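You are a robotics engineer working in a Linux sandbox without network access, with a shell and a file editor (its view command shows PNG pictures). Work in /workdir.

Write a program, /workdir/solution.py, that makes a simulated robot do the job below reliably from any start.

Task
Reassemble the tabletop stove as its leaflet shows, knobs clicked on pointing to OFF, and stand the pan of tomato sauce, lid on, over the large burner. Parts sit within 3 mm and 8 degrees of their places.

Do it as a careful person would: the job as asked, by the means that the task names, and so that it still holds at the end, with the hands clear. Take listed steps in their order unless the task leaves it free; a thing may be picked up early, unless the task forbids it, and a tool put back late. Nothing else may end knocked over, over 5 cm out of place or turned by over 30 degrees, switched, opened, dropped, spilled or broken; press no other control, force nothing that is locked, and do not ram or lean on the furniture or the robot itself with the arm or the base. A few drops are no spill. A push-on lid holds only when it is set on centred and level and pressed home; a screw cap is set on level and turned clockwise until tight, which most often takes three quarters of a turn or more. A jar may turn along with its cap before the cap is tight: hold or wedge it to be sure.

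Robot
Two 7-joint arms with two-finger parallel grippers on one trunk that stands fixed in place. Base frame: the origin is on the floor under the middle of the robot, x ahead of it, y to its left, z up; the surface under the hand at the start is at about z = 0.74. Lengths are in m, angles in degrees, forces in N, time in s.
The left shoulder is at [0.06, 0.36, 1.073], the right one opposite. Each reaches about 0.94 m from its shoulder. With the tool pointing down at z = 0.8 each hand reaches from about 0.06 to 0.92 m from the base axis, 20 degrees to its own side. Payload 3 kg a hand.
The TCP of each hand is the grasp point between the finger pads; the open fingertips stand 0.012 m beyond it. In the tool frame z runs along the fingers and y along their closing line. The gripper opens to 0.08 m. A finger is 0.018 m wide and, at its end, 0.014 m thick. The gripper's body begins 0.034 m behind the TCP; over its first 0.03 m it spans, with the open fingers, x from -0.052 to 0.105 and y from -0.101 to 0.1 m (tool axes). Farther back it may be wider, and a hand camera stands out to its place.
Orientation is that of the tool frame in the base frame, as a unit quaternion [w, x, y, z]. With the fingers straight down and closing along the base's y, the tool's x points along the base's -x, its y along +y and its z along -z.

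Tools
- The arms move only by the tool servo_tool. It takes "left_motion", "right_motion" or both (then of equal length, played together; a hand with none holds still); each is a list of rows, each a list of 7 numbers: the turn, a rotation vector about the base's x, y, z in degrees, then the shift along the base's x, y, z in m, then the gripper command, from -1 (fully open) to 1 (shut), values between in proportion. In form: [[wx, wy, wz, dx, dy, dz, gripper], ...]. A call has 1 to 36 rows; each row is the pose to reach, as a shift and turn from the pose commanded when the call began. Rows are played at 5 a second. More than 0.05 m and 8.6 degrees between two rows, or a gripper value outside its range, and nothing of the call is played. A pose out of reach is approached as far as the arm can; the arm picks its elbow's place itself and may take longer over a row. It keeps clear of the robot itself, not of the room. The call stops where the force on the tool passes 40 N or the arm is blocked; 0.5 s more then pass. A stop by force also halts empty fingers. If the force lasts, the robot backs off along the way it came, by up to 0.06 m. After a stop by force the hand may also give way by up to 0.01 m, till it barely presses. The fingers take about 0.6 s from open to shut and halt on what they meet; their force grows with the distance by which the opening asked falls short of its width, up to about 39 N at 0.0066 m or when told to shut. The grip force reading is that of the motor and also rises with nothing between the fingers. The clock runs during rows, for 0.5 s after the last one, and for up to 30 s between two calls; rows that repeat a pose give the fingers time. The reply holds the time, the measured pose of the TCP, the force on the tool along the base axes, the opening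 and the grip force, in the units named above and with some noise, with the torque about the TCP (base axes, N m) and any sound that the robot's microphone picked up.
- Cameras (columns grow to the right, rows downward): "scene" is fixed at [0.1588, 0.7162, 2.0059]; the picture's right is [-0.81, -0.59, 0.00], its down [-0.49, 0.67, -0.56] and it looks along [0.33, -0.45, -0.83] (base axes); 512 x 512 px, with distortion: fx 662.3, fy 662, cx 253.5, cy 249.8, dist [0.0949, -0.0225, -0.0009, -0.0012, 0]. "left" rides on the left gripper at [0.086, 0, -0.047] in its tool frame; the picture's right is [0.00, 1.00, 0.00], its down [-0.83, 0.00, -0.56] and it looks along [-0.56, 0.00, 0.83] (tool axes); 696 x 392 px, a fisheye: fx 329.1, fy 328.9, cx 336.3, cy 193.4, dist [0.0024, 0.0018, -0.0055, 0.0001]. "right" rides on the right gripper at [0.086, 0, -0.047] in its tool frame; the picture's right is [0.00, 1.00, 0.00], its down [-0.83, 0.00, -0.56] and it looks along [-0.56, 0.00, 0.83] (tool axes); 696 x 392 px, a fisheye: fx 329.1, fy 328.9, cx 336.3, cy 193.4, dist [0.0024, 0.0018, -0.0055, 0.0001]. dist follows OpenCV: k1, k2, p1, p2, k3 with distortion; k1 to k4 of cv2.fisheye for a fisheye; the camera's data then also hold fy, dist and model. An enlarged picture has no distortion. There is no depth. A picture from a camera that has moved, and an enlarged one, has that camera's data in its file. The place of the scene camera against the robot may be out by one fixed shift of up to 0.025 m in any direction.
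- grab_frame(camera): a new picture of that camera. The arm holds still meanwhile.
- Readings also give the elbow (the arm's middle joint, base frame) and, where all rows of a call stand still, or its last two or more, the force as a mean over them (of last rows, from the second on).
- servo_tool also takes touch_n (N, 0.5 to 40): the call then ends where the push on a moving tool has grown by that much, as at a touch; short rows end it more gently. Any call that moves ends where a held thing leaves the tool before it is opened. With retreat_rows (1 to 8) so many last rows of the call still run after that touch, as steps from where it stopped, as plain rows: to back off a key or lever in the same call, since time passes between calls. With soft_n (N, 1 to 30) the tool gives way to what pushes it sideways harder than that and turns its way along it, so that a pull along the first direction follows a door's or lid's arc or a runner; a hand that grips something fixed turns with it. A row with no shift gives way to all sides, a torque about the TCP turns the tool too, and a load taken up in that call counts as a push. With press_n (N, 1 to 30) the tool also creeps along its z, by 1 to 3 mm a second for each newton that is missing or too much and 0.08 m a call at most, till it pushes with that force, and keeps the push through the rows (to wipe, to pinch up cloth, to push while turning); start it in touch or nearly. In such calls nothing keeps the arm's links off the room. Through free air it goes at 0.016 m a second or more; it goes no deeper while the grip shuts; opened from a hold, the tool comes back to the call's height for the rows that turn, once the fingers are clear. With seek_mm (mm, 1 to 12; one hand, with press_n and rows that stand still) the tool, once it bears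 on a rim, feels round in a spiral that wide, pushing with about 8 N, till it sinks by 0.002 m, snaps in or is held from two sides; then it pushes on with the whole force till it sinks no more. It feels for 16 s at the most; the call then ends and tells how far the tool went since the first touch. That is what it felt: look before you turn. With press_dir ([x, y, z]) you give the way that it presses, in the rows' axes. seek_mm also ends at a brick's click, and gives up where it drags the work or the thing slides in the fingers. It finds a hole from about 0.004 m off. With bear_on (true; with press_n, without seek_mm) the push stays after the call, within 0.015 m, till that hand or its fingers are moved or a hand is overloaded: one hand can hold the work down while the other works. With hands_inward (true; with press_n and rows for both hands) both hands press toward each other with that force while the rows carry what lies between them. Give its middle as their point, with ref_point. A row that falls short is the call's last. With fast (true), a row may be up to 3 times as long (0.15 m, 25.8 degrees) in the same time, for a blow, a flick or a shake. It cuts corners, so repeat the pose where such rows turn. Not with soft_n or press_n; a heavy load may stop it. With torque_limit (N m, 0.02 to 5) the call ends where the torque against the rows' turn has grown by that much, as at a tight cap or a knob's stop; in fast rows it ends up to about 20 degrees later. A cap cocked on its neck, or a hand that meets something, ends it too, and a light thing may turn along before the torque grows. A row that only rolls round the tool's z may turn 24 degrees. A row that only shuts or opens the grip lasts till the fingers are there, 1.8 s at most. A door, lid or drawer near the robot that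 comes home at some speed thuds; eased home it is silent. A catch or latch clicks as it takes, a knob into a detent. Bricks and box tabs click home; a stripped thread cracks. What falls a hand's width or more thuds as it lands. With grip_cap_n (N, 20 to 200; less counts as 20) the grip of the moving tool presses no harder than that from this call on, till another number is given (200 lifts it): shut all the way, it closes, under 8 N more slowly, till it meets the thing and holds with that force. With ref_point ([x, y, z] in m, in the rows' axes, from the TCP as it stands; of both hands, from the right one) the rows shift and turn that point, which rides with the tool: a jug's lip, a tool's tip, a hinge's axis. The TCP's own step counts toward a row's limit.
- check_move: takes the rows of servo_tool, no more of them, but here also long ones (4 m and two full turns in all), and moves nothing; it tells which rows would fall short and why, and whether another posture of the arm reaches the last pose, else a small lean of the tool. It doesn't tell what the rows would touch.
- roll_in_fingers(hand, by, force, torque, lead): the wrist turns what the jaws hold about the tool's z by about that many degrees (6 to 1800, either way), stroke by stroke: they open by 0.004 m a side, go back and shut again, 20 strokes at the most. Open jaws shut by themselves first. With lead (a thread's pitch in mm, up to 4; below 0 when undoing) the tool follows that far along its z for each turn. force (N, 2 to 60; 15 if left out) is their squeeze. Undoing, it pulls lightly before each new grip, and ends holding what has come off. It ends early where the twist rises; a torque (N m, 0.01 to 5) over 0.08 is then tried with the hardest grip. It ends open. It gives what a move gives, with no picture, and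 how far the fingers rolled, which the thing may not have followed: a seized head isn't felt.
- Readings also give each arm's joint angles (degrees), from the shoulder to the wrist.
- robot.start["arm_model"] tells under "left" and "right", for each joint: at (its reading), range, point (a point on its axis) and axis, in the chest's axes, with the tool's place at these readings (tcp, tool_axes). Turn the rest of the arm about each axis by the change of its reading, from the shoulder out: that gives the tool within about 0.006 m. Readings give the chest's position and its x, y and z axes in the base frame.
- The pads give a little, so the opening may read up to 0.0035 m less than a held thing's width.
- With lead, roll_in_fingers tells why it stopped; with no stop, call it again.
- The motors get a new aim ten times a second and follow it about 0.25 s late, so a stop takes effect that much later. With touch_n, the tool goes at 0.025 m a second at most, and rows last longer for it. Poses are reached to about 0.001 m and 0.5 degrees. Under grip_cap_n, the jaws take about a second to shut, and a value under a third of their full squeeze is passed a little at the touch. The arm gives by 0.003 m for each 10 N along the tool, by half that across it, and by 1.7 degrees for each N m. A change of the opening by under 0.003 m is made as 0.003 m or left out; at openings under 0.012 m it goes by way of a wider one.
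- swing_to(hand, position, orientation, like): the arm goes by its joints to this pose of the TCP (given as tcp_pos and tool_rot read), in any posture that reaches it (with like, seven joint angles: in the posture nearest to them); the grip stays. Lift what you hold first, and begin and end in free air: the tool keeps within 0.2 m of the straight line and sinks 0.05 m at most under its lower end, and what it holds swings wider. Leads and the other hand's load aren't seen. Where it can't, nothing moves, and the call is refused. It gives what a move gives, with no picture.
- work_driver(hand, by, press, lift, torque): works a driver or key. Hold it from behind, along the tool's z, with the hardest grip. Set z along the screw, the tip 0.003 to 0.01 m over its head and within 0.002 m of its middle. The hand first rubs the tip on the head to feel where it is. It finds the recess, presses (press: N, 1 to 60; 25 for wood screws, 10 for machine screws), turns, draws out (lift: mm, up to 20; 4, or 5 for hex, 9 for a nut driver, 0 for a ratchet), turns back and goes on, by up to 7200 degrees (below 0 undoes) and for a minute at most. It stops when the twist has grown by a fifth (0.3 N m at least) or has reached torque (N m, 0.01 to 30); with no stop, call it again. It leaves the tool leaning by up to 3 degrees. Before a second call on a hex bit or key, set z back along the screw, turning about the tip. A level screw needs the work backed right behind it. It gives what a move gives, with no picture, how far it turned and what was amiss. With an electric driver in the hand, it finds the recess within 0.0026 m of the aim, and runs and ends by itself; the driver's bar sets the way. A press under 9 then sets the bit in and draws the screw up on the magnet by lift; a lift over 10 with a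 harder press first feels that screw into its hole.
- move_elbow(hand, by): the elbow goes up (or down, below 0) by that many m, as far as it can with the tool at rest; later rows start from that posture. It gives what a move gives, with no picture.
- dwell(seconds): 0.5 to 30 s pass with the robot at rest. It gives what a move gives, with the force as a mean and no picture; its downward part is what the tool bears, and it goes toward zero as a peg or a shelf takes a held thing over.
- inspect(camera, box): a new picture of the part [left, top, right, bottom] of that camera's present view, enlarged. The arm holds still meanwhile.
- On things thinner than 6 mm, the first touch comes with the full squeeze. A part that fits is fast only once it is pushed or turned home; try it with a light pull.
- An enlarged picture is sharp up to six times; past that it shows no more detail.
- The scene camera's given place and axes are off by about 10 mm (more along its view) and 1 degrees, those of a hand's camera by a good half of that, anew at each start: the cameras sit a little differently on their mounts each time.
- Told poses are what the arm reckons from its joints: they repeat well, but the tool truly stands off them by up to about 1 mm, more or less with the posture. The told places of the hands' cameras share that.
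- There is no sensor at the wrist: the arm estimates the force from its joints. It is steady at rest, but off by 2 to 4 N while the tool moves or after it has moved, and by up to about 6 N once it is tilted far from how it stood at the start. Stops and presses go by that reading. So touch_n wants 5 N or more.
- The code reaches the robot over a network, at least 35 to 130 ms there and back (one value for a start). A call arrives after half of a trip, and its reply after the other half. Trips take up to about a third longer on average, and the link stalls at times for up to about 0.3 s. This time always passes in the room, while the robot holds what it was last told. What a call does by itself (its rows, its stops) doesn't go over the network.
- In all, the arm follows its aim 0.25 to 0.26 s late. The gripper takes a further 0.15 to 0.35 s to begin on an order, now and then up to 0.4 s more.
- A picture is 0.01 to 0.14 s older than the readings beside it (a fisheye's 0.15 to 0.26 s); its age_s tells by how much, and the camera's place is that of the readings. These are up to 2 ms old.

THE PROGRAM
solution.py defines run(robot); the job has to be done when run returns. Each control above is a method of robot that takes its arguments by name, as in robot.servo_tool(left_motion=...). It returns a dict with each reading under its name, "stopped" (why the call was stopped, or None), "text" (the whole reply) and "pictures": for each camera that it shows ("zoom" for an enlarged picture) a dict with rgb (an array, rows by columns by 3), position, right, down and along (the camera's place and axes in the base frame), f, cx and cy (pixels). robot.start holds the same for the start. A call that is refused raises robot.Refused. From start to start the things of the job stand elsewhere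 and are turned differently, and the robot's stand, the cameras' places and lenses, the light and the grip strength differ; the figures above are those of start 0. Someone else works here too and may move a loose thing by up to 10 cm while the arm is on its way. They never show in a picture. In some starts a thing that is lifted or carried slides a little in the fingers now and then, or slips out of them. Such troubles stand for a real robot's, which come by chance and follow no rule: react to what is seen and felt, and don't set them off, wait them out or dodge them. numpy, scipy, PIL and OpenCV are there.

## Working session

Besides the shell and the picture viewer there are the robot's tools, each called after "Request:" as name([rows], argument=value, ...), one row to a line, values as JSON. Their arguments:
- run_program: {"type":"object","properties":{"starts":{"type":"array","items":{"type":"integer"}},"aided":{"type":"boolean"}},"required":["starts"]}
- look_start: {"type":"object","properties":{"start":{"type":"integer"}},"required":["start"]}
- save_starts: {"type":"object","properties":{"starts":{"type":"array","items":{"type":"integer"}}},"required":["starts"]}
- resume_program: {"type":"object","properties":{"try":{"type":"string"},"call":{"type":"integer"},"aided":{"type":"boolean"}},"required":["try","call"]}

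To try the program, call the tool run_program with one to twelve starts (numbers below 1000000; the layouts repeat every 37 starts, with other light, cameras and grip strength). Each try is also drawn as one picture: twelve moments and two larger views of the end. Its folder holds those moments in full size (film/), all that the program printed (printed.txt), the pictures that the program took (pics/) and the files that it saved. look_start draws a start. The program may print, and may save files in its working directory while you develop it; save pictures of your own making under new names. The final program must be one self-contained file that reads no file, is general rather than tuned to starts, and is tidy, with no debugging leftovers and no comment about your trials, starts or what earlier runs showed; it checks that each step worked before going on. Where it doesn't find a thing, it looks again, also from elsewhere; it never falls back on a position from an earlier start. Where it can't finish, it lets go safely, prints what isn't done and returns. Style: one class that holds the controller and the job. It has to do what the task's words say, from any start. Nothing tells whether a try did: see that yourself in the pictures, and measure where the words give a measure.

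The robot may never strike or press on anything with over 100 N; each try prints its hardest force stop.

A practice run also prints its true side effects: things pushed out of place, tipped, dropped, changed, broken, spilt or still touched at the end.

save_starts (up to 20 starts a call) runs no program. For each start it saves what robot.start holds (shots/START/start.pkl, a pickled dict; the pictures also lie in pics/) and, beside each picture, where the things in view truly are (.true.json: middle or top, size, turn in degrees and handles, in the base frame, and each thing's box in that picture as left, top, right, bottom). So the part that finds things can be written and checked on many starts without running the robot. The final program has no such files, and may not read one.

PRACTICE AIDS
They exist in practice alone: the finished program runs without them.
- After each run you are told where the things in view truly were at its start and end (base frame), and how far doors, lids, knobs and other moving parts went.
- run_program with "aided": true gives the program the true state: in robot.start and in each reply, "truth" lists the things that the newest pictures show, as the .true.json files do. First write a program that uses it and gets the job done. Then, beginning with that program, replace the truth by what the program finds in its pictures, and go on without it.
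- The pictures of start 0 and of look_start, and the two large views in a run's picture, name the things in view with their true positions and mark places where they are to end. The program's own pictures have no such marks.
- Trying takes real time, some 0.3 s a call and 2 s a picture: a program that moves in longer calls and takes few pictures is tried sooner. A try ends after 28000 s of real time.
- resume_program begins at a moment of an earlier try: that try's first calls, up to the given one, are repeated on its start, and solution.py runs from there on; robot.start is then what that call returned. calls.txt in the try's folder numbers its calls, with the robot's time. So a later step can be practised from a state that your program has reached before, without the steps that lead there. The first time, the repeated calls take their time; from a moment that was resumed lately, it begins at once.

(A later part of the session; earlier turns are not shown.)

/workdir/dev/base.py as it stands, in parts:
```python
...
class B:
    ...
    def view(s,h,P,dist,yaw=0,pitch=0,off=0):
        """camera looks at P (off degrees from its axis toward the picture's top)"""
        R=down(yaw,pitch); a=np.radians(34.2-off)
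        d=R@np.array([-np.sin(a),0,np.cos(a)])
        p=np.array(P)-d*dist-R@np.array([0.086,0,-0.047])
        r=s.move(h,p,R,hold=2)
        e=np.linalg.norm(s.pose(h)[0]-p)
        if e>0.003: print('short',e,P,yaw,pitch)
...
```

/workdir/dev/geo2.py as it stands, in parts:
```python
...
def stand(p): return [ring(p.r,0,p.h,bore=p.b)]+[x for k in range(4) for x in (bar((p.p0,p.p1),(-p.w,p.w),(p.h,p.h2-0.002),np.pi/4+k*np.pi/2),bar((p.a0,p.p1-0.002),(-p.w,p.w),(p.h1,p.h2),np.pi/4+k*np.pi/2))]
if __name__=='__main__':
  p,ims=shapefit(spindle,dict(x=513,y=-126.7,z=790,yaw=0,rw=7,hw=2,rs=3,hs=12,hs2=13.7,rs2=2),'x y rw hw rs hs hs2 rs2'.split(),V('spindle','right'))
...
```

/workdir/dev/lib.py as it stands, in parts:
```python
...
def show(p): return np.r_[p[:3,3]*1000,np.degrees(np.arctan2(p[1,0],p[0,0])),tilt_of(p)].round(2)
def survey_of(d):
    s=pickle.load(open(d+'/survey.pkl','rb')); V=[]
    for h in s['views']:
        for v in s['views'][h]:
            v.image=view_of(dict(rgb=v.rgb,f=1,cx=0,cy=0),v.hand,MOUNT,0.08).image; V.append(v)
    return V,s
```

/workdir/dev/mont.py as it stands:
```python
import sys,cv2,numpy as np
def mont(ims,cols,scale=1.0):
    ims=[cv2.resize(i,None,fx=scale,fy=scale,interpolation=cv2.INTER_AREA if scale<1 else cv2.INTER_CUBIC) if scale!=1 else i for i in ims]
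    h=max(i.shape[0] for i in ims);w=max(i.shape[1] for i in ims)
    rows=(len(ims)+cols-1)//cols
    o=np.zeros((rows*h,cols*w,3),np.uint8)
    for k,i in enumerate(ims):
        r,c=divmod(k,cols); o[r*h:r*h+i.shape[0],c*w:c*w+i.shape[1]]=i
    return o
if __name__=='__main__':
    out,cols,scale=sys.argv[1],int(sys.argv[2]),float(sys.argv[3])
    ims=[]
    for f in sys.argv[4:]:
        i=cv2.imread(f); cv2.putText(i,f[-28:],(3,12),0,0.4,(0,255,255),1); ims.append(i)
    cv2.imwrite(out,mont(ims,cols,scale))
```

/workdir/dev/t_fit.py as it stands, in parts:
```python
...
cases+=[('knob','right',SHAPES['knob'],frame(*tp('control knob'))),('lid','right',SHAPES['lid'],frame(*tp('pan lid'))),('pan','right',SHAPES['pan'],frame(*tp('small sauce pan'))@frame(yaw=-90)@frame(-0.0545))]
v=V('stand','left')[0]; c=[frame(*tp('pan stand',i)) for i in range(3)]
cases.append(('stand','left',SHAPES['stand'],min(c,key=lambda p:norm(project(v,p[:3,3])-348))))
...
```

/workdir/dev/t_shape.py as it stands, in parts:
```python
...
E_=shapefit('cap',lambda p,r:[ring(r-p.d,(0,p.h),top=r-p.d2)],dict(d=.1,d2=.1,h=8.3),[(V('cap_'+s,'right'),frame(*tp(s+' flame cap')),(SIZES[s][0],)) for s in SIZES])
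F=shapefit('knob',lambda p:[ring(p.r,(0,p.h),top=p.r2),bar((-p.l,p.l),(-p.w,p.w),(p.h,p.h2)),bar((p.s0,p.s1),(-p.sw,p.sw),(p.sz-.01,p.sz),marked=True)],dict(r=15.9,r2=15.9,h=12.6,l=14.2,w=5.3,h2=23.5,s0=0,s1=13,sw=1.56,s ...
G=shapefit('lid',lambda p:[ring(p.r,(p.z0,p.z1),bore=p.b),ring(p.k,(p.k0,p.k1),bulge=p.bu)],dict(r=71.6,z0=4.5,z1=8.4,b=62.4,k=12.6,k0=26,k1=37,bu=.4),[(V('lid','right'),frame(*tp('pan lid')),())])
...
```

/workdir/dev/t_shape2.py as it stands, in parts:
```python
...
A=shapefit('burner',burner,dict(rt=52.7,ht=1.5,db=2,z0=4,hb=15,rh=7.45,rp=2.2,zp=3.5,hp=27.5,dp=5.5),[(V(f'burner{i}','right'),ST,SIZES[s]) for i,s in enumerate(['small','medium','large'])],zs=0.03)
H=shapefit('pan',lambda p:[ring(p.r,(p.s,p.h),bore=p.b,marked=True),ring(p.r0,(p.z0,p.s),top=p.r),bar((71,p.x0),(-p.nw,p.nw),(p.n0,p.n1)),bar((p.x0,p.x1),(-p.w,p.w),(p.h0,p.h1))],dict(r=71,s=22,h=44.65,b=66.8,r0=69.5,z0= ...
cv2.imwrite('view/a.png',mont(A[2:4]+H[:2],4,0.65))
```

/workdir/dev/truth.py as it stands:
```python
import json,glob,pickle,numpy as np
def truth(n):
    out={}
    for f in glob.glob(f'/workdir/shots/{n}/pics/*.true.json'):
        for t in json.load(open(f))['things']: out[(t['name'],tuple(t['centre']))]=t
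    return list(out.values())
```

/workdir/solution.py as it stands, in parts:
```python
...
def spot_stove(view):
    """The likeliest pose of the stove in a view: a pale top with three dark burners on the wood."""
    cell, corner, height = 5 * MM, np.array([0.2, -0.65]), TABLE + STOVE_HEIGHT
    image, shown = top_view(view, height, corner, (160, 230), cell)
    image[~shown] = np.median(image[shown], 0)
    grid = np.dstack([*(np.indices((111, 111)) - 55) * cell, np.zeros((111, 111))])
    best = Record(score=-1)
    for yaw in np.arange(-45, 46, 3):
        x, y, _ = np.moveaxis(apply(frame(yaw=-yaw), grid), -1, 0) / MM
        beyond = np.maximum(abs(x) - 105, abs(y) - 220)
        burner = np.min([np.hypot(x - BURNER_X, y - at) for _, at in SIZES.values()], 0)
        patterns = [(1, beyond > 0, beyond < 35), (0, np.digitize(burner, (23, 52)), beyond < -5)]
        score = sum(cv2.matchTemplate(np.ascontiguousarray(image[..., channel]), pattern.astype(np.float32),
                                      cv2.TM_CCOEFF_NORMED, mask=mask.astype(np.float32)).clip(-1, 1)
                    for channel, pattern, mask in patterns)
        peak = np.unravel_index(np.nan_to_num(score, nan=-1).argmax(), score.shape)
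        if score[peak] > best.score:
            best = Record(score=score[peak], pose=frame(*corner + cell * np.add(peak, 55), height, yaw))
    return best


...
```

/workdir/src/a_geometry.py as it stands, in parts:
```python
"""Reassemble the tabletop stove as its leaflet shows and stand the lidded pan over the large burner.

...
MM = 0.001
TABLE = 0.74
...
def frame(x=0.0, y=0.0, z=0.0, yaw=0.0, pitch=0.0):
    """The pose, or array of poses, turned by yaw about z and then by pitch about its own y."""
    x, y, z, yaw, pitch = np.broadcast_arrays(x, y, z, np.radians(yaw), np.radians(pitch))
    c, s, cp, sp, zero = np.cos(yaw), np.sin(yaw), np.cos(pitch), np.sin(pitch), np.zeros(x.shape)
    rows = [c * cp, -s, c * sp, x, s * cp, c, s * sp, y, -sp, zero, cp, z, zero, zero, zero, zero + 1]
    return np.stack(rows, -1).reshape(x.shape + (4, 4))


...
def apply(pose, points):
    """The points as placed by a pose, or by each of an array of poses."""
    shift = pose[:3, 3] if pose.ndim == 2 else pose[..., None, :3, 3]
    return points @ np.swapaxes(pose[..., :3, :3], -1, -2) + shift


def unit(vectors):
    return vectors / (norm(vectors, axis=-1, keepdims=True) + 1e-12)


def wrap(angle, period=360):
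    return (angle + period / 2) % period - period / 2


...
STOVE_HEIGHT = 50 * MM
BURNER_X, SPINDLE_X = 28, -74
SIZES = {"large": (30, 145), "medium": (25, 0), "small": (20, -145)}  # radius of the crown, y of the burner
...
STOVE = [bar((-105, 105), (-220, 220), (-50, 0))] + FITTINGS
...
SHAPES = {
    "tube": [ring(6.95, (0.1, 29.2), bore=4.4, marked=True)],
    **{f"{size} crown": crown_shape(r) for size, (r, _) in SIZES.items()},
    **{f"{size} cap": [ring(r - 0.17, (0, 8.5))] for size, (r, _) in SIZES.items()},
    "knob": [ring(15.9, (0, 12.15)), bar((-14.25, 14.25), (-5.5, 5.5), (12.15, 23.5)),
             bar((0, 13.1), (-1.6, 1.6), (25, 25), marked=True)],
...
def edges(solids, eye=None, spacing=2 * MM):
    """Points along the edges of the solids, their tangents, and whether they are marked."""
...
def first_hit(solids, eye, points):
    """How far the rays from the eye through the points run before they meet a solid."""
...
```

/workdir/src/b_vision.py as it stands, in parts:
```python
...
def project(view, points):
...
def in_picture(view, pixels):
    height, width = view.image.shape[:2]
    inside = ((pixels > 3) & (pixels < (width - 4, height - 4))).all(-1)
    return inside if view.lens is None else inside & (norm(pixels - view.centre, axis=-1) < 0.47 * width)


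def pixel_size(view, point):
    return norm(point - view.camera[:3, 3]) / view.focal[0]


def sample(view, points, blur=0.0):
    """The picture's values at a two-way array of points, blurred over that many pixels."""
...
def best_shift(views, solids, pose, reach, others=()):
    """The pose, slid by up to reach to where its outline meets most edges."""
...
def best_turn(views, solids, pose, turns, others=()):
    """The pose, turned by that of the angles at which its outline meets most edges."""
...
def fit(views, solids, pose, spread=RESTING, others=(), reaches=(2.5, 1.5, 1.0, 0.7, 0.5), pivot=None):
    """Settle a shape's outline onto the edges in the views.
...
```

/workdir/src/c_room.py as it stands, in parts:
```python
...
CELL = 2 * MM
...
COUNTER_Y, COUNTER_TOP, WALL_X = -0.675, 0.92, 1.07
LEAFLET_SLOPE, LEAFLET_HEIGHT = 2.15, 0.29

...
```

View /workdir/view/a.png

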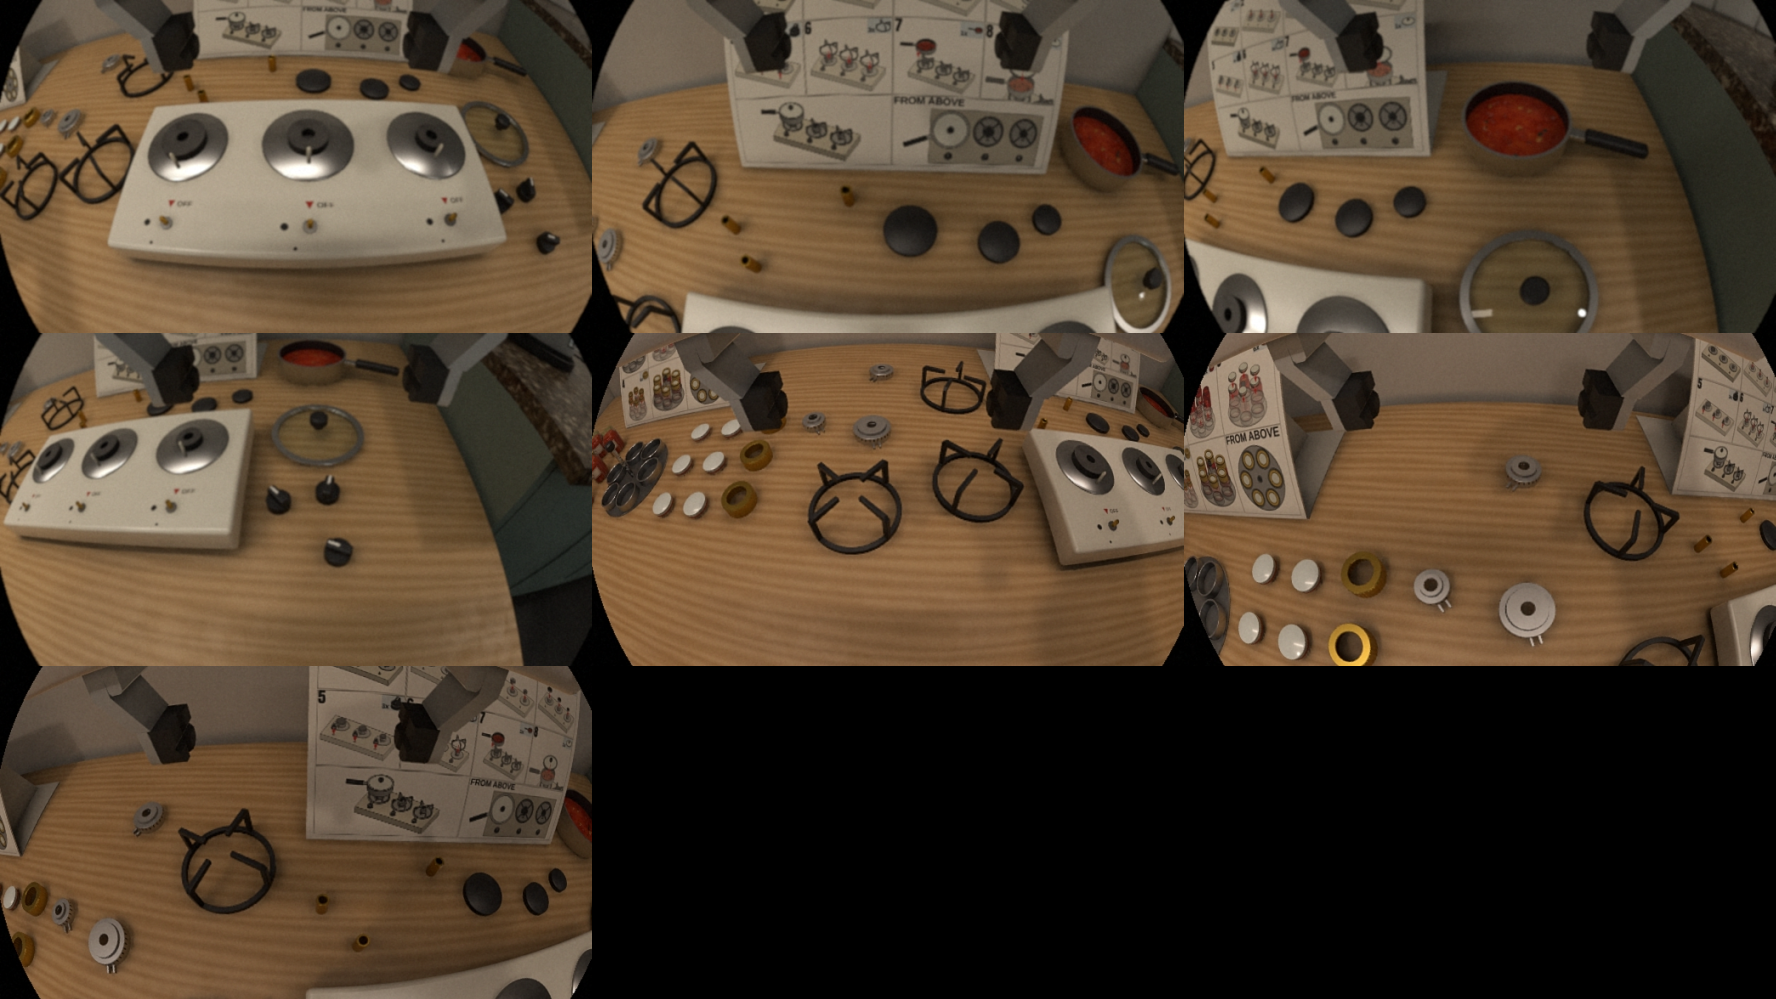

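```bash
cd /workdir && cat > src/d_find.py <<'EOF'


# ---------------------------------------------------------------- finding things

COLOURS = ("grey", "dark", "pale", "brass", "red")
SEARCH_CORNER, SEARCH_SHAPE = np.array([0.3, -0.66]), (385, 700)

# What gives each kind away from above: a ring of a colour, with its height and radii in mm.
LOOKS = {"tube": ("brass", 14, 0, 6), "knob": ("dark", 11, 0, 16), "stand": ("dark", 4, 53, 61),
         "pan": ("red", 21, 0, 62), "lid": ("grey", 7, 62, 72),
         **{f"{size} crown": ("pale", 14, 8, r) for size, (r, _) in SIZES.items()},
         **{f"{size} cap": ("dark", 8, 0, r) for size, (r, _) in SIZES.items()}}
SYMMETRY = {"knob": 360, "stand": 90, "pan": 360, **{f"{size} crown": 360 for size in SIZES}}  # the others are round


def ramp(values, low, high):
    return np.clip((values - low) / (high - low), 0, 1)


def colours(values, wood):
    """From 0 to 1, how much of each colour a picture's values have, against those of the bare table."""
    bright, warm, red = np.moveaxis(values - wood, -1, 0)
    grey, dim, red = ramp(-warm, 0.15, 0.4), ramp(-bright, 0.35, 0.65), ramp(red, 0.35, 0.6)
    return dict(zip(COLOURS, (grey, grey * dim, grey * (1 - dim), ramp(warm, 0.12, 0.4) * (1 - red), red)))


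def top_view(view, height, corner, shape, cell, shapes=()):
    """The picture laid out on a level plane, x down its rows, and how well it shows each place there."""
    points = np.dstack([*(np.reshape(corner, (2, 1, 1)) + cell * np.indices(shape)), np.full(shape, height)])
    hidden = np.zeros(view.image.shape[:2], np.uint8)
    for solids, pose, rim in [*((*shape, 7) for shape in shapes), (view.fingers, view.hand, 41)]:
        own = np.zeros_like(hidden)
        for solid in solids:
            cv2.fillConvexPoly(own, cv2.convexHull(project(view, apply(pose, edges([solid])[0])).astype(np.int32)), 1)
        hidden |= cv2.dilate(own, np.ones((rim, rim)))
    pixels = project(view, points).astype(np.float32)
    shown = in_picture(view, pixels) & (cv2.remap(hidden, pixels[..., 0], pixels[..., 1], cv2.INTER_NEAREST) == 0)
    steepness = unit(view.camera[:3, 3] - points)[..., 2]
    values = sample(view, points, 0.5 * cell / pixel_size(view, np.r_[view.camera[:2, 3], height]))
    return values, (shown * (steepness > 0.35) * steepness ** 4).astype(np.float32)


def spot_stove(view):
    """The likeliest pose of the stove in a view: a pale top with three dark burners on the wood."""
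    cell, corner, height = 5 * MM, np.array([0.2, -0.65]), TABLE + STOVE_HEIGHT
    image, shown = top_view(view, height, corner, (160, 230), cell)
    image[shown == 0] = np.median(image[shown > 0], 0)
    grid = np.dstack([*(np.indices((111, 111)) - 55) * cell, np.zeros((111, 111))])
    best = Record(score=-1)
    for yaw in np.arange(-45, 46, 3):
        x, y, _ = np.moveaxis(apply(frame(yaw=-yaw), grid), -1, 0) / MM
        beyond = np.maximum(abs(x) - 105, abs(y) - 220)
        burner = np.min([np.hypot(x - BURNER_X, y - at) for _, at in SIZES.values()], 0)
        patterns = [(1, beyond > 0, beyond < 35), (0, np.digitize(burner, (23, 52)), beyond < -5)]
        score = sum(cv2.matchTemplate(np.ascontiguousarray(image[..., channel]), pattern.astype(np.float32),
                                      cv2.TM_CCOEFF_NORMED, mask=mask.astype(np.float32)).clip(-1, 1)
                    for channel, pattern, mask in patterns)
        peak = np.unravel_index(np.nan_to_num(score, nan=-1).argmax(), score.shape)
        if score[peak] > best.score:
            best = Record(score=score[peak], pose=frame(*corner + cell * np.add(peak, 55), height, yaw))
    return best


def table_colours(view, height, shapes):
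    """Maps of the colours that a view shows at a height over the table, and of how well it shows them."""
    values, shown = top_view(view, TABLE + height, SEARCH_CORNER, SEARCH_SHAPE, CELL, shapes)
    seen = values[shown > 0]
    counts, bins = np.histogram(seen[:, 1], np.arange(0.5, 1.5, 0.05))
    wood = np.median(seen[abs(seen[:, 1] - bins[counts.argmax()]) < 0.15], 0)
    return colours(values, wood), shown


def hints(views, kind, shapes, count):
    """The places on the table that look most like a kind of part, with their scores from 0 to 1."""
    colour, height, inner, outer = LOOKS[kind]
    maps = [table_colours(view, height * MM, shapes) for view in views]
    shown = sum(weights for _, weights in maps)
    likeness = sum(found[colour] * weights for found, weights in maps) / (shown + 1e-6)
    cells = np.arange(-outer - 12, outer + 13, CELL / MM)
    radius = np.hypot(cells[:, None], cells)
    beside = np.maximum(radius - outer, inner - radius)
    means = []
    for area in (beside <= 0, (beside > 2) & (beside < 10)):
        kernel = area.astype(np.float32) / area.sum()
        means.append(cv2.filter2D(likeness, -1, kernel) / np.maximum(cv2.filter2D(np.sign(shown), -1, kernel), 0.6))
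    score, found = means[0] - means[1], []
    for _ in range(count):
        peak = np.unravel_index(score.argmax(), score.shape)
        if score[peak] > 0.2:
            found.append((score[peak], SEARCH_CORNER + CELL * np.array(peak)))
        cv2.circle(score, peak[::-1], int((outer + 6) * MM / CELL), 0, -1)
    return found


def settle(views, kind, pose, others, reach=8 * MM):
    """Fit a part that stands within reach of a pose, however it is turned."""
    solids = SHAPES[kind]
    round_part = [solid for solid in solids if solid.radius]
    pose = best_shift(views, round_part, pose, reach, others)
    if kind in SYMMETRY:
        pose = fit(views, round_part, pose, others=others, reaches=(2.5, 1.5)).pose
        pose = best_turn(views, solids, pose, np.arange(0, SYMMETRY[kind], 2 if kind == "pan" else 5), others)
    return fit(views, solids, pose, others=others)


def best_views(views, point, shapes, count=3):
    """The nearest of the views that show a point."""
    def shows(view):
        eye = view.camera[:3, 3]
        return in_picture(view, project(view, point)) and all(
            first_hit(solids, apply(inv(pose), eye), apply(inv(pose), point[None]))[0] > norm(point - eye)
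            for solids, pose in [(view.fingers, view.hand), *shapes])
    return sorted(filter(shows, views), key=lambda view: norm(point - view.camera[:3, 3]))[:count]
EOF
cat > dev/t_find.py <<'EOF'
from lib import *
from truth import truth
import re
def tkind(n):
    return {'mixer tube':'tube','pan stand':'stand','small sauce pan':'pan','pan lid':'lid','control knob':'knob'}.get(n,n.replace('burner ','').replace('flame ',''))
def tposes(n):
    out=[]
    for t in truth(n):
        k=tkind(t['name']); c=np.array(t['centre'])
        if k=='tabletop stove': out.append(('stove',frame(c[0],c[1],0.79,t['yaw']+90))); continue
        if k=='pan': p=frame(c[0],c[1],TABLE,t['yaw'])@frame(-0.0545)
        elif 'crown' in k: p=frame(c[0],c[1],TABLE,t['yaw']+90)@frame(0.0045)
        else: p=frame(c[0],c[1],TABLE,t['yaw']+90)
        out.append((k,p))
    return out
if __name__=='__main__':
  for d in sys.argv[1:]:
    V,s=survey_of(d); n=int(re.findall(r'start(\d+)',d)[0])%37
    T=tposes(n); sh=[(STOVE[:1],s['stove']['right'])]
    for kind in LOOKS:
        t0=time.time(); H=hints(V,kind,sh,5); t1=time.time(); line=[]
        for sc,xy in H:
            vs=best_views(V,np.r_[xy,TABLE+0.01],sh)
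            f=settle(vs,kind,frame(*xy,TABLE),sh)
            k,p=min(T,key=lambda kp:norm(kp[1][:2,3]-xy)); e=norm(p[:2,3]-f.pose[:2,3])*1000
            line.append(f"{sc:.2f}/{f.found:.2f} "+((f"OK {e:.1f} {wrap(show(f.pose)[3]-show(p)[3],SYMMETRY.get(kind,1e-3)):.0f}" if k==kind else k) if e<15 else f"({xy[0]:.2f},{xy[1]:.2f})"))
        print(f"{kind:13s} {t1-t0:.1f}s {time.time()-t1:.1f}s",' | '.join(line))
EOF
python3 dev/t_find.py runs/009_start111 runs/009_start112 runs/009_start113
```

```text
tube          0.9s 0.4s 0.72/0.72 OK 0.7 -0 | 0.70/0.73 OK 1.0 -0 | 0.67/0.72 OK 0.3 -0 | 0.63/0.43 (0.68,0.54) | 0.62/0.47 (0.67,0.54)
knob          0.7s 2.6s 0.78/0.93 (0.51,-0.44) | 0.76/0.93 (0.51,-0.51) | 0.75/0.94 OK 0.6 0 | 0.69/0.53 small cap | 0.61/0.49 lid
stand         0.8s 1.7s 0.55/0.93 OK 0.6 -0 | 0.53/0.91 OK 0.5 0 | 0.49/0.92 OK 0.8 0
pan           0.8s 3.1s 0.74/0.70 OK 1.1 -0
lid           0.7s 0.1s 0.94/0.87 OK 0.6 -0
large crown   0.7s 3.9s 0.93/0.76 OK 0.8 0 | 0.63/0.51 medium crown | 0.52/0.45 (0.56,0.68) | 0.52/0.46 (0.65,0.68) | 0.51/0.45 (0.74,0.68)
medium crown  0.8s 3.2s 0.84/0.75 OK 0.1 -0 | 0.78/0.45 (0.57,0.68) | 0.78/0.41 (0.66,0.68) | 0.77/0.40 (0.57,0.60) | 0.77/0.41 (0.74,0.68)
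small crown   0.7s 3.7s 0.84/0.72 OK 0.4 1 | 0.84/0.37 (0.74,0.60) | 0.80/0.35 (0.66,0.60) | 0.80/0.37 (0.57,0.60) | 0.79/0.41 (0.74,0.68)
large cap     1.0s 0.4s 0.82/0.94 OK 0.4 -0 | 0.54/0.45 medium cap | 0.36/0.40 small cap | 0.32/0.53 (0.85,-0.61) | 0.25/0.36 (0.50,-0.45)
medium cap    0.8s 0.4s 0.78/0.93 OK 0.8 0 | 0.66/0.54 large cap | 0.53/0.47 small cap | 0.39/0.48 (0.85,-0.61) | 0.36/0.46 (0.52,-0.45)
small cap     0.8s 0.2s 0.78/0.92 OK 0.6 0 | 0.64/0.57 medium cap | 0.54/0.53 (0.51,-0.45) | 0.53/0.54 (0.51,-0.52) | 0.51/0.54 knob
tube          0.7s 0.4s 0.75/0.69 OK 1.0 0 | 0.68/0.69 OK 1.0 -0 | 0.65/0.61 OK 1.4 0 | 0.63/0.56 (0.68,0.53) | 0.62/0.59 (0.74,0.54)
knob          0.8s 2.6s 0.82/0.73 (0.56,-0.45) | 0.78/0.75 OK 0.6 -2 | 0.74/0.76 (0.48,-0.46) | 0.67/0.56 small cap | 0.56/0.42 lid
stand         0.7s 2.1s 0.58/0.84 OK 0.5 -0 | 0.57/0.83 OK 0.5 -0 | 0.57/0.86 OK 0.5 0
pan           0.8s 3.2s 0.74/0.59 OK 0.3 0
lid           0.7s 0.1s 0.92/0.82 OK 0.3 0
large crown   0.7s 3.9s 0.93/0.78 OK 0.4 -0 | 0.63/0.49 medium crown | 0.51/0.52 (0.57,0.69) | 0.50/0.45 (0.57,0.61) | 0.50/0.48 (0.74,0.68)
medium crown  0.7s 3.3s 0.85/0.68 OK 1.4 -0 | 0.77/0.51 (0.57,0.68) | 0.75/0.45 (0.57,0.60) | 0.75/0.45 (0.74,0.68) | 0.74/0.46 (0.66,0.68)
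small crown   0.7s 3.1s 0.88/0.77 OK 0.7 0 | 0.86/0.38 (0.74,0.60) | 0.85/0.39 (0.66,0.60) | 0.83/0.42 (0.66,0.68) | 0.82/0.41 (0.57,0.60)
large cap     0.7s 0.4s 0.78/0.77 OK 0.7 0 | 0.54/0.40 medium cap | 0.34/0.34 small cap | 0.33/0.48 (0.88,-0.60) | 0.28/0.43 (0.89,-0.57)
medium cap    0.7s 0.3s 0.76/0.77 OK 0.5 -0 | 0.63/0.48 large cap | 0.50/0.40 small cap | 0.41/0.46 (0.88,-0.61) | 0.38/0.38 knob
small cap     0.7s 0.3s 0.74/0.80 OK 0.9 0 | 0.62/0.51 medium cap | 0.56/0.51 (0.57,-0.46) | 0.56/0.50 knob | 0.50/0.46 large cap
tube          1.1s 0.3s 0.69/0.82 OK 0.6 0 | 0.66/0.74 OK 0.2 0 | 0.62/0.72 OK 1.5 -0 | 0.61/0.54 (0.74,0.54) | 0.58/0.59 (0.73,0.52)
knob          0.6s 2.8s 0.83/0.94 OK 1.0 -1 | 0.81/0.91 (0.48,-0.45) | 0.65/0.46 small cap | 0.65/0.93 (0.43,-0.37) | 0.52/0.44 lid
stand         0.8s 1.8s 0.61/0.92 OK 0.6 -0 | 0.58/0.93 OK 0.6 -0 | 0.57/0.93 OK 0.6 0
pan           0.8s 3.3s 0.74/0.70 OK 0.6 0
lid           0.9s 0.1s 0.93/0.87 OK 0.7 -0
large crown   0.7s 4.2s 0.91/0.79 OK 0.4 0 | 0.65/0.52 medium crown | 0.52/0.51 (0.56,0.69) | 0.51/0.49 (0.65,0.68) | 0.50/0.47 (0.56,0.61)
medium crown  0.7s 3.6s 0.87/0.76 OK 0.1 0 | 0.78/0.48 (0.57,0.68) | 0.77/0.44 (0.66,0.68) | 0.76/0.43 (0.57,0.60) | 0.76/0.44 (0.74,0.68)
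small crown   0.8s 3.2s 0.86/0.40 (0.74,0.60) | 0.84/0.73 OK 0.3 1 | 0.84/0.38 (0.66,0.60) | 0.81/0.42 (0.57,0.60) | 0.81/0.42 (0.74,0.68)
large cap     0.7s 0.4s 0.85/0.95 OK 0.8 0 | 0.62/0.43 medium cap | 0.35/0.36 small cap | 0.32/0.41 (0.88,-0.60) | 0.29/0.46 (0.89,-0.57)
medium cap    0.7s 0.3s 0.87/0.95 OK 0.1 -0 | 0.62/0.51 large cap | 0.52/0.41 small cap | 0.38/0.32 knob | 0.36/0.47 (0.88,-0.61)
small cap     0.7s 0.3s 0.77/0.96 OK 0.3 -0 | 0.66/0.55 medium cap | 0.57/0.48 knob | 0.54/0.51 (0.48,-0.45) | 0.52/0.46 large cap
```

```bash
cd /workdir && python3 - <<'EOF'
import re
s=open('src/d_find.py').read()
a=s.index("    beside = np.maximum(radius - outer"); b=s.index("    for _ in range(count):")
s=s[:a]+'''    score, found = np.zeros(SEARCH_SHAPE, np.float32), []
    for weight, low, high in ((1, inner, outer), (-2, outer + 2, outer + 10), (-0.7, inner - 10, inner - 2)):
        kernel = ((low <= radius) & (radius <= high)).astype(np.float32)
        kernel /= max(kernel.sum(), 1)
        score += weight * cv2.filter2D(likeness, -1, kernel) / np.maximum(cv2.filter2D(np.sign(shown), -1, kernel), 0.6)
'''+s[b:]
s=s.replace("def settle(",'''def clutter(views, shapes):
    """A map of the heights of whatever else is on the table.

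    Small things are taken to be low; large ones, like a leaflet, to lean back from their near edge.
    """
    maps = [table_colours(view, 4 * MM, shapes) for view in views]
    foreign = np.array([np.where(shown > 0, found["grey"] + found["brass"] + found["red"], np.nan) for found, shown in maps])
    taken = (np.fmin.reduce(foreign) > 0.5).astype(np.uint8)
    taken = cv2.morphologyEx(taken, cv2.MORPH_OPEN, np.ones((3, 3)))
    large = cv2.morphologyEx(cv2.morphologyEx(taken, cv2.MORPH_CLOSE, np.ones((7, 7))), cv2.MORPH_OPEN, np.ones((25, 50)))
    depth = np.cumsum(np.maximum.accumulate(large), axis=0) * CELL
    return np.maximum(taken * CLUTTER_HEIGHT, np.minimum(depth * LEAFLET_SLOPE, LEAFLET_HEIGHT))


def settle(''')
open('src/d_find.py','w').write(s)
s=open('src/c_room.py').read()
s=s.replace("LEAFLET_SLOPE, LEAFLET_HEIGHT = 2.15, 0.29","LEAFLET_SLOPE, LEAFLET_HEIGHT, CLUTTER_HEIGHT = 2.15, 0.29, 0.025")
open('src/c_room.py','w').write(s)
EOF
python3 dev/t_find.py runs/009_start112 | cut -c1-170
cat > dev/t_clut.py <<'EOF'
from t_find import *
ims=[]
for d in sys.argv[1:]:
    V,s=survey_of(d); n=int(re.findall(r'start(\d+)',d)[0])%37
    sh=[(STOVE[:1],s['stove']['right'])]+[(SHAPES[k],p) for k,p in tposes(n) if k!='stove']
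    t0=time.time(); c=clutter(V,sh); print(time.time()-t0)
    ims.append(cv2.applyColorMap((np.sqrt(c[::-1,::-1]/0.29)*255).astype(np.uint8),cv2.COLORMAP_TURBO))
    M=[top_view(v,TABLE+0.004,SEARCH_CORNER,SEARCH_SHAPE,CELL,sh[:1]) for v in V]
    w=sum(m[1]**3 for m in M)+1e-9; im=sum(m[0][...,1]*m[1]**3 for m in M)/w
    ims.append(cv2.applyColorMap((np.clip(im[::-1,::-1]/1.8,0,1)*255).astype(np.uint8),cv2.COLORMAP_TURBO))
cv2.imwrite('view/a.png',mont(ims,2,1))
EOF
python3 dev/t_clut.py runs/009_start111 runs/009_start112
```

```text
tube          1.0s 0.4s 0.52/0.69 OK 1.0 0 | 0.40/0.69 OK 1.0 -0 | 0.30/0.56 (0.68,0.53) | 0.30/0.61 OK 1.4 0 | 0.30/0.49 (0.88,-0.47)
knob          0.9s 2.8s 0.80/0.73 (0.56,-0.45) | 0.76/0.75 OK 0.6 -2 | 0.73/0.76 (0.48,-0.46) | 0.52/0.42 lid | 0.51/0.56 small cap
stand         0.8s 2.2s 0.52/0.84 OK 0.5 -0 | 0.51/0.86 OK 0.5 0 | 0.48/0.83 OK 0.5 -0
pan           0.9s 3.1s 0.63/0.59 OK 0.3 0
lid           0.9s 0.1s 0.87/0.82 OK 0.3 0
large crown   0.7s 3.5s 0.73/0.78 OK 0.4 -0 | 0.40/0.49 medium crown | 0.32/0.42 small crown
medium crown  0.8s 2.1s 0.51/0.68 OK 1.4 -0 | 0.48/0.52 small crown
small crown   0.8s 1.0s 0.71/0.77 OK 0.7 0
large cap     0.8s 0.3s 0.78/0.77 OK 0.7 0 | 0.54/0.40 medium cap | 0.34/0.34 small cap | 0.26/0.29 knob | 0.25/0.36 (0.56,-0.46)
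medium cap    0.7s 0.4s 0.75/0.77 OK 0.5 -0 | 0.50/0.40 small cap | 0.39/0.48 large cap | 0.38/0.38 knob | 0.37/0.40 (0.57,-0.46)
small cap     0.8s 0.3s 0.73/0.80 OK 0.9 0 | 0.56/0.51 (0.57,-0.46) | 0.56/0.50 knob | 0.48/0.48 (0.48,-0.46) | 0.40/0.51 medium cap
0.8494565486907959
0.8543112277984619
```

View /workdir/view/a.png

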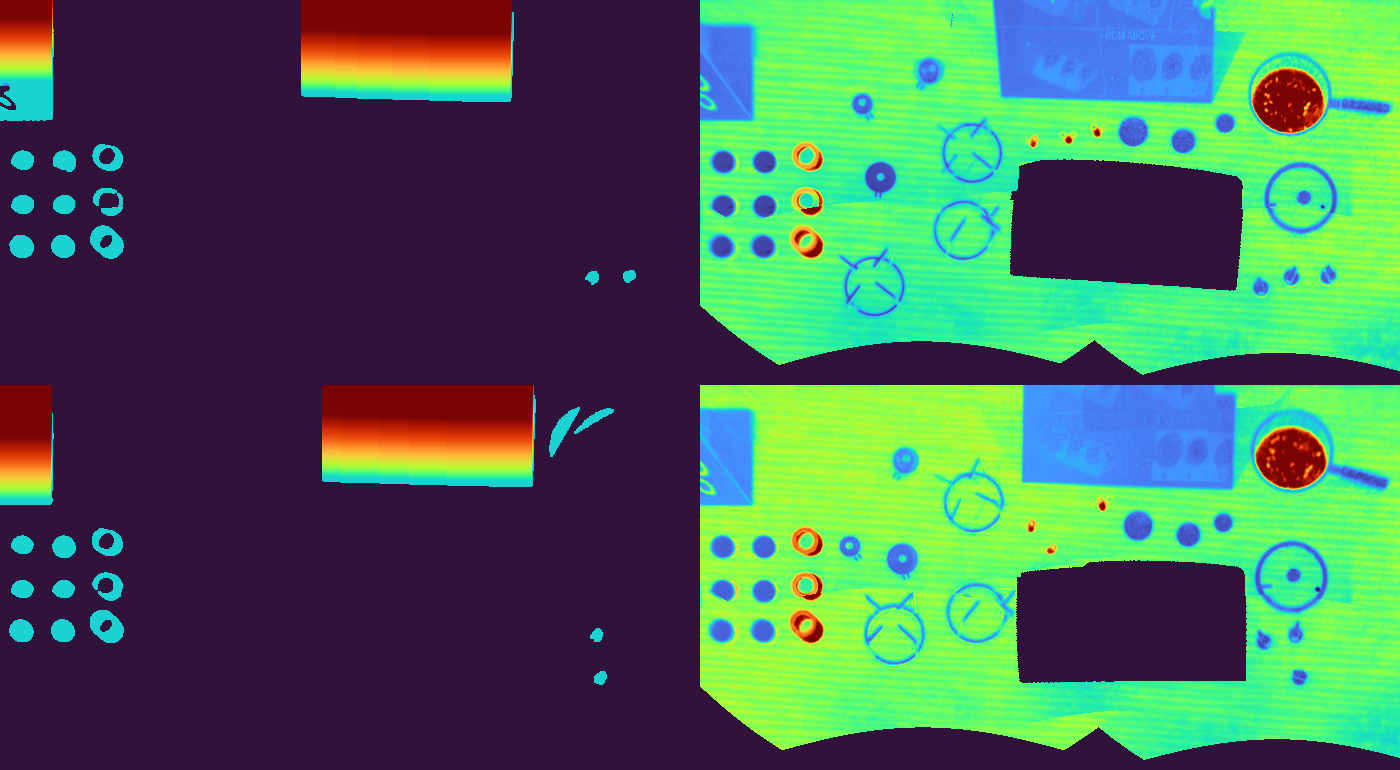

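```bash
cd /workdir && python3 - <<'EOF'
s=open('src/d_find.py').read()
s=s.replace("cells = np.arange(-outer - 12, outer + 13, CELL / MM)","around = max(outer + 10, 36)\n    cells = np.arange(-around, around + 1, CELL / MM)")
s=s.replace("(-2, outer + 2, outer + 10)","(-2, outer + 2, around)")
open('src/d_find.py','w').write(s)
EOF
python3 dev/t_find.py runs/009_start112 runs/009_start113 | cut -c1-170 | grep -v -E "^(stand|pan|lid|large)"; grep -n "def \|weight\|stand" runs/007_start1/solution.py | head -5; ls runs/007_start1 runs/005_start1 | head -30
```

```text
tube          0.9s 0.3s 0.89/0.69 OK 1.0 0 | 0.85/0.69 OK 1.0 -0 | 0.85/0.61 OK 1.4 0 | 0.53/0.48 (0.77,0.54) | 0.51/0.52 (0.67,0.54)
knob          0.7s 2.6s 0.82/0.73 (0.56,-0.45) | 0.79/0.75 OK 0.6 -2 | 0.74/0.76 (0.48,-0.46) | 0.71/0.56 small cap | 0.54/0.42 lid
medium crown  0.7s 2.3s 0.52/0.68 OK 1.4 -0 | 0.47/0.52 small crown
small crown   0.9s 3.2s 0.75/0.77 OK 0.7 0 | 0.28/0.49 medium crown | 0.21/0.38 (0.74,0.60) | 0.21/0.39 (0.66,0.60)
medium cap    0.7s 0.4s 0.75/0.77 OK 0.5 -0 | 0.50/0.40 small cap | 0.48/0.58 large cap | 0.37/0.38 knob | 0.37/0.40 (0.57,-0.46)
small cap     0.8s 0.2s 0.74/0.80 OK 0.9 0 | 0.62/0.51 medium cap | 0.56/0.51 (0.57,-0.46) | 0.56/0.50 knob | 0.49/0.48 (0.48,-0.46)
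tube          0.8s 0.3s 0.85/0.74 OK 0.2 0 | 0.84/0.82 OK 0.6 0 | 0.83/0.72 OK 1.5 -0 | 0.52/0.49 (0.76,0.54) | 0.49/0.45 (0.77,0.53)
knob          0.7s 2.7s 0.83/0.94 OK 1.0 -1 | 0.81/0.91 (0.48,-0.45) | 0.70/0.46 small cap | 0.65/0.93 (0.43,-0.37) | 0.49/0.44 lid
medium crown  0.9s 2.5s 0.55/0.76 OK 0.1 0 | 0.42/0.49 small crown
small crown   0.6s 2.6s 0.65/0.73 OK 0.3 1 | 0.26/0.53 medium crown | 0.21/0.40 (0.74,0.60)
medium cap    0.6s 0.3s 0.87/0.95 OK 0.1 -0 | 0.51/0.41 small cap | 0.43/0.51 large cap | 0.38/0.32 knob | 0.35/0.33 (0.47,-0.45)
small cap     0.8s 0.2s 0.77/0.96 OK 0.3 -0 | 0.65/0.55 medium cap | 0.57/0.48 knob | 0.54/0.51 (0.48,-0.45) | 0.44/0.52 (0.43,-0.37)
3:def down(yaw=0.,pitch=0.,roll=0.):
7:    def __init__(s,robot):
9:    def pose(s,h):
11:    def upd(s,r):
14:    def move(s,h,p=None,R=None,g=None,step=0.045,hold=0,**kw):
runs/005_start1:
cal_left_0.pkl
cal_left_0_left.png
cal_left_1.pkl
cal_left_1_left.png
cal_left_2.pkl
cal_left_2_left.png
cal_left_3.pkl
cal_left_3_left.png
cal_left_4.pkl
cal_left_4_left.png
cal_left_5.pkl
cal_left_5_left.png
cal_left_6.pkl
cal_left_6_left.png
cal_left_7.pkl
cal_left_7_left.png
cal_left_8.pkl
cal_left_8_left.png
cal_left_9.pkl
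cal_left_9_left.png
cal_right_0.pkl
cal_right_0_right.png
cal_right_1.pkl
cal_right_10.pkl
cal_right_10_right.png
cal_right_11.pkl
cal_right_11_right.png
cal_right_1_right.png
cal_right_2.pkl
```

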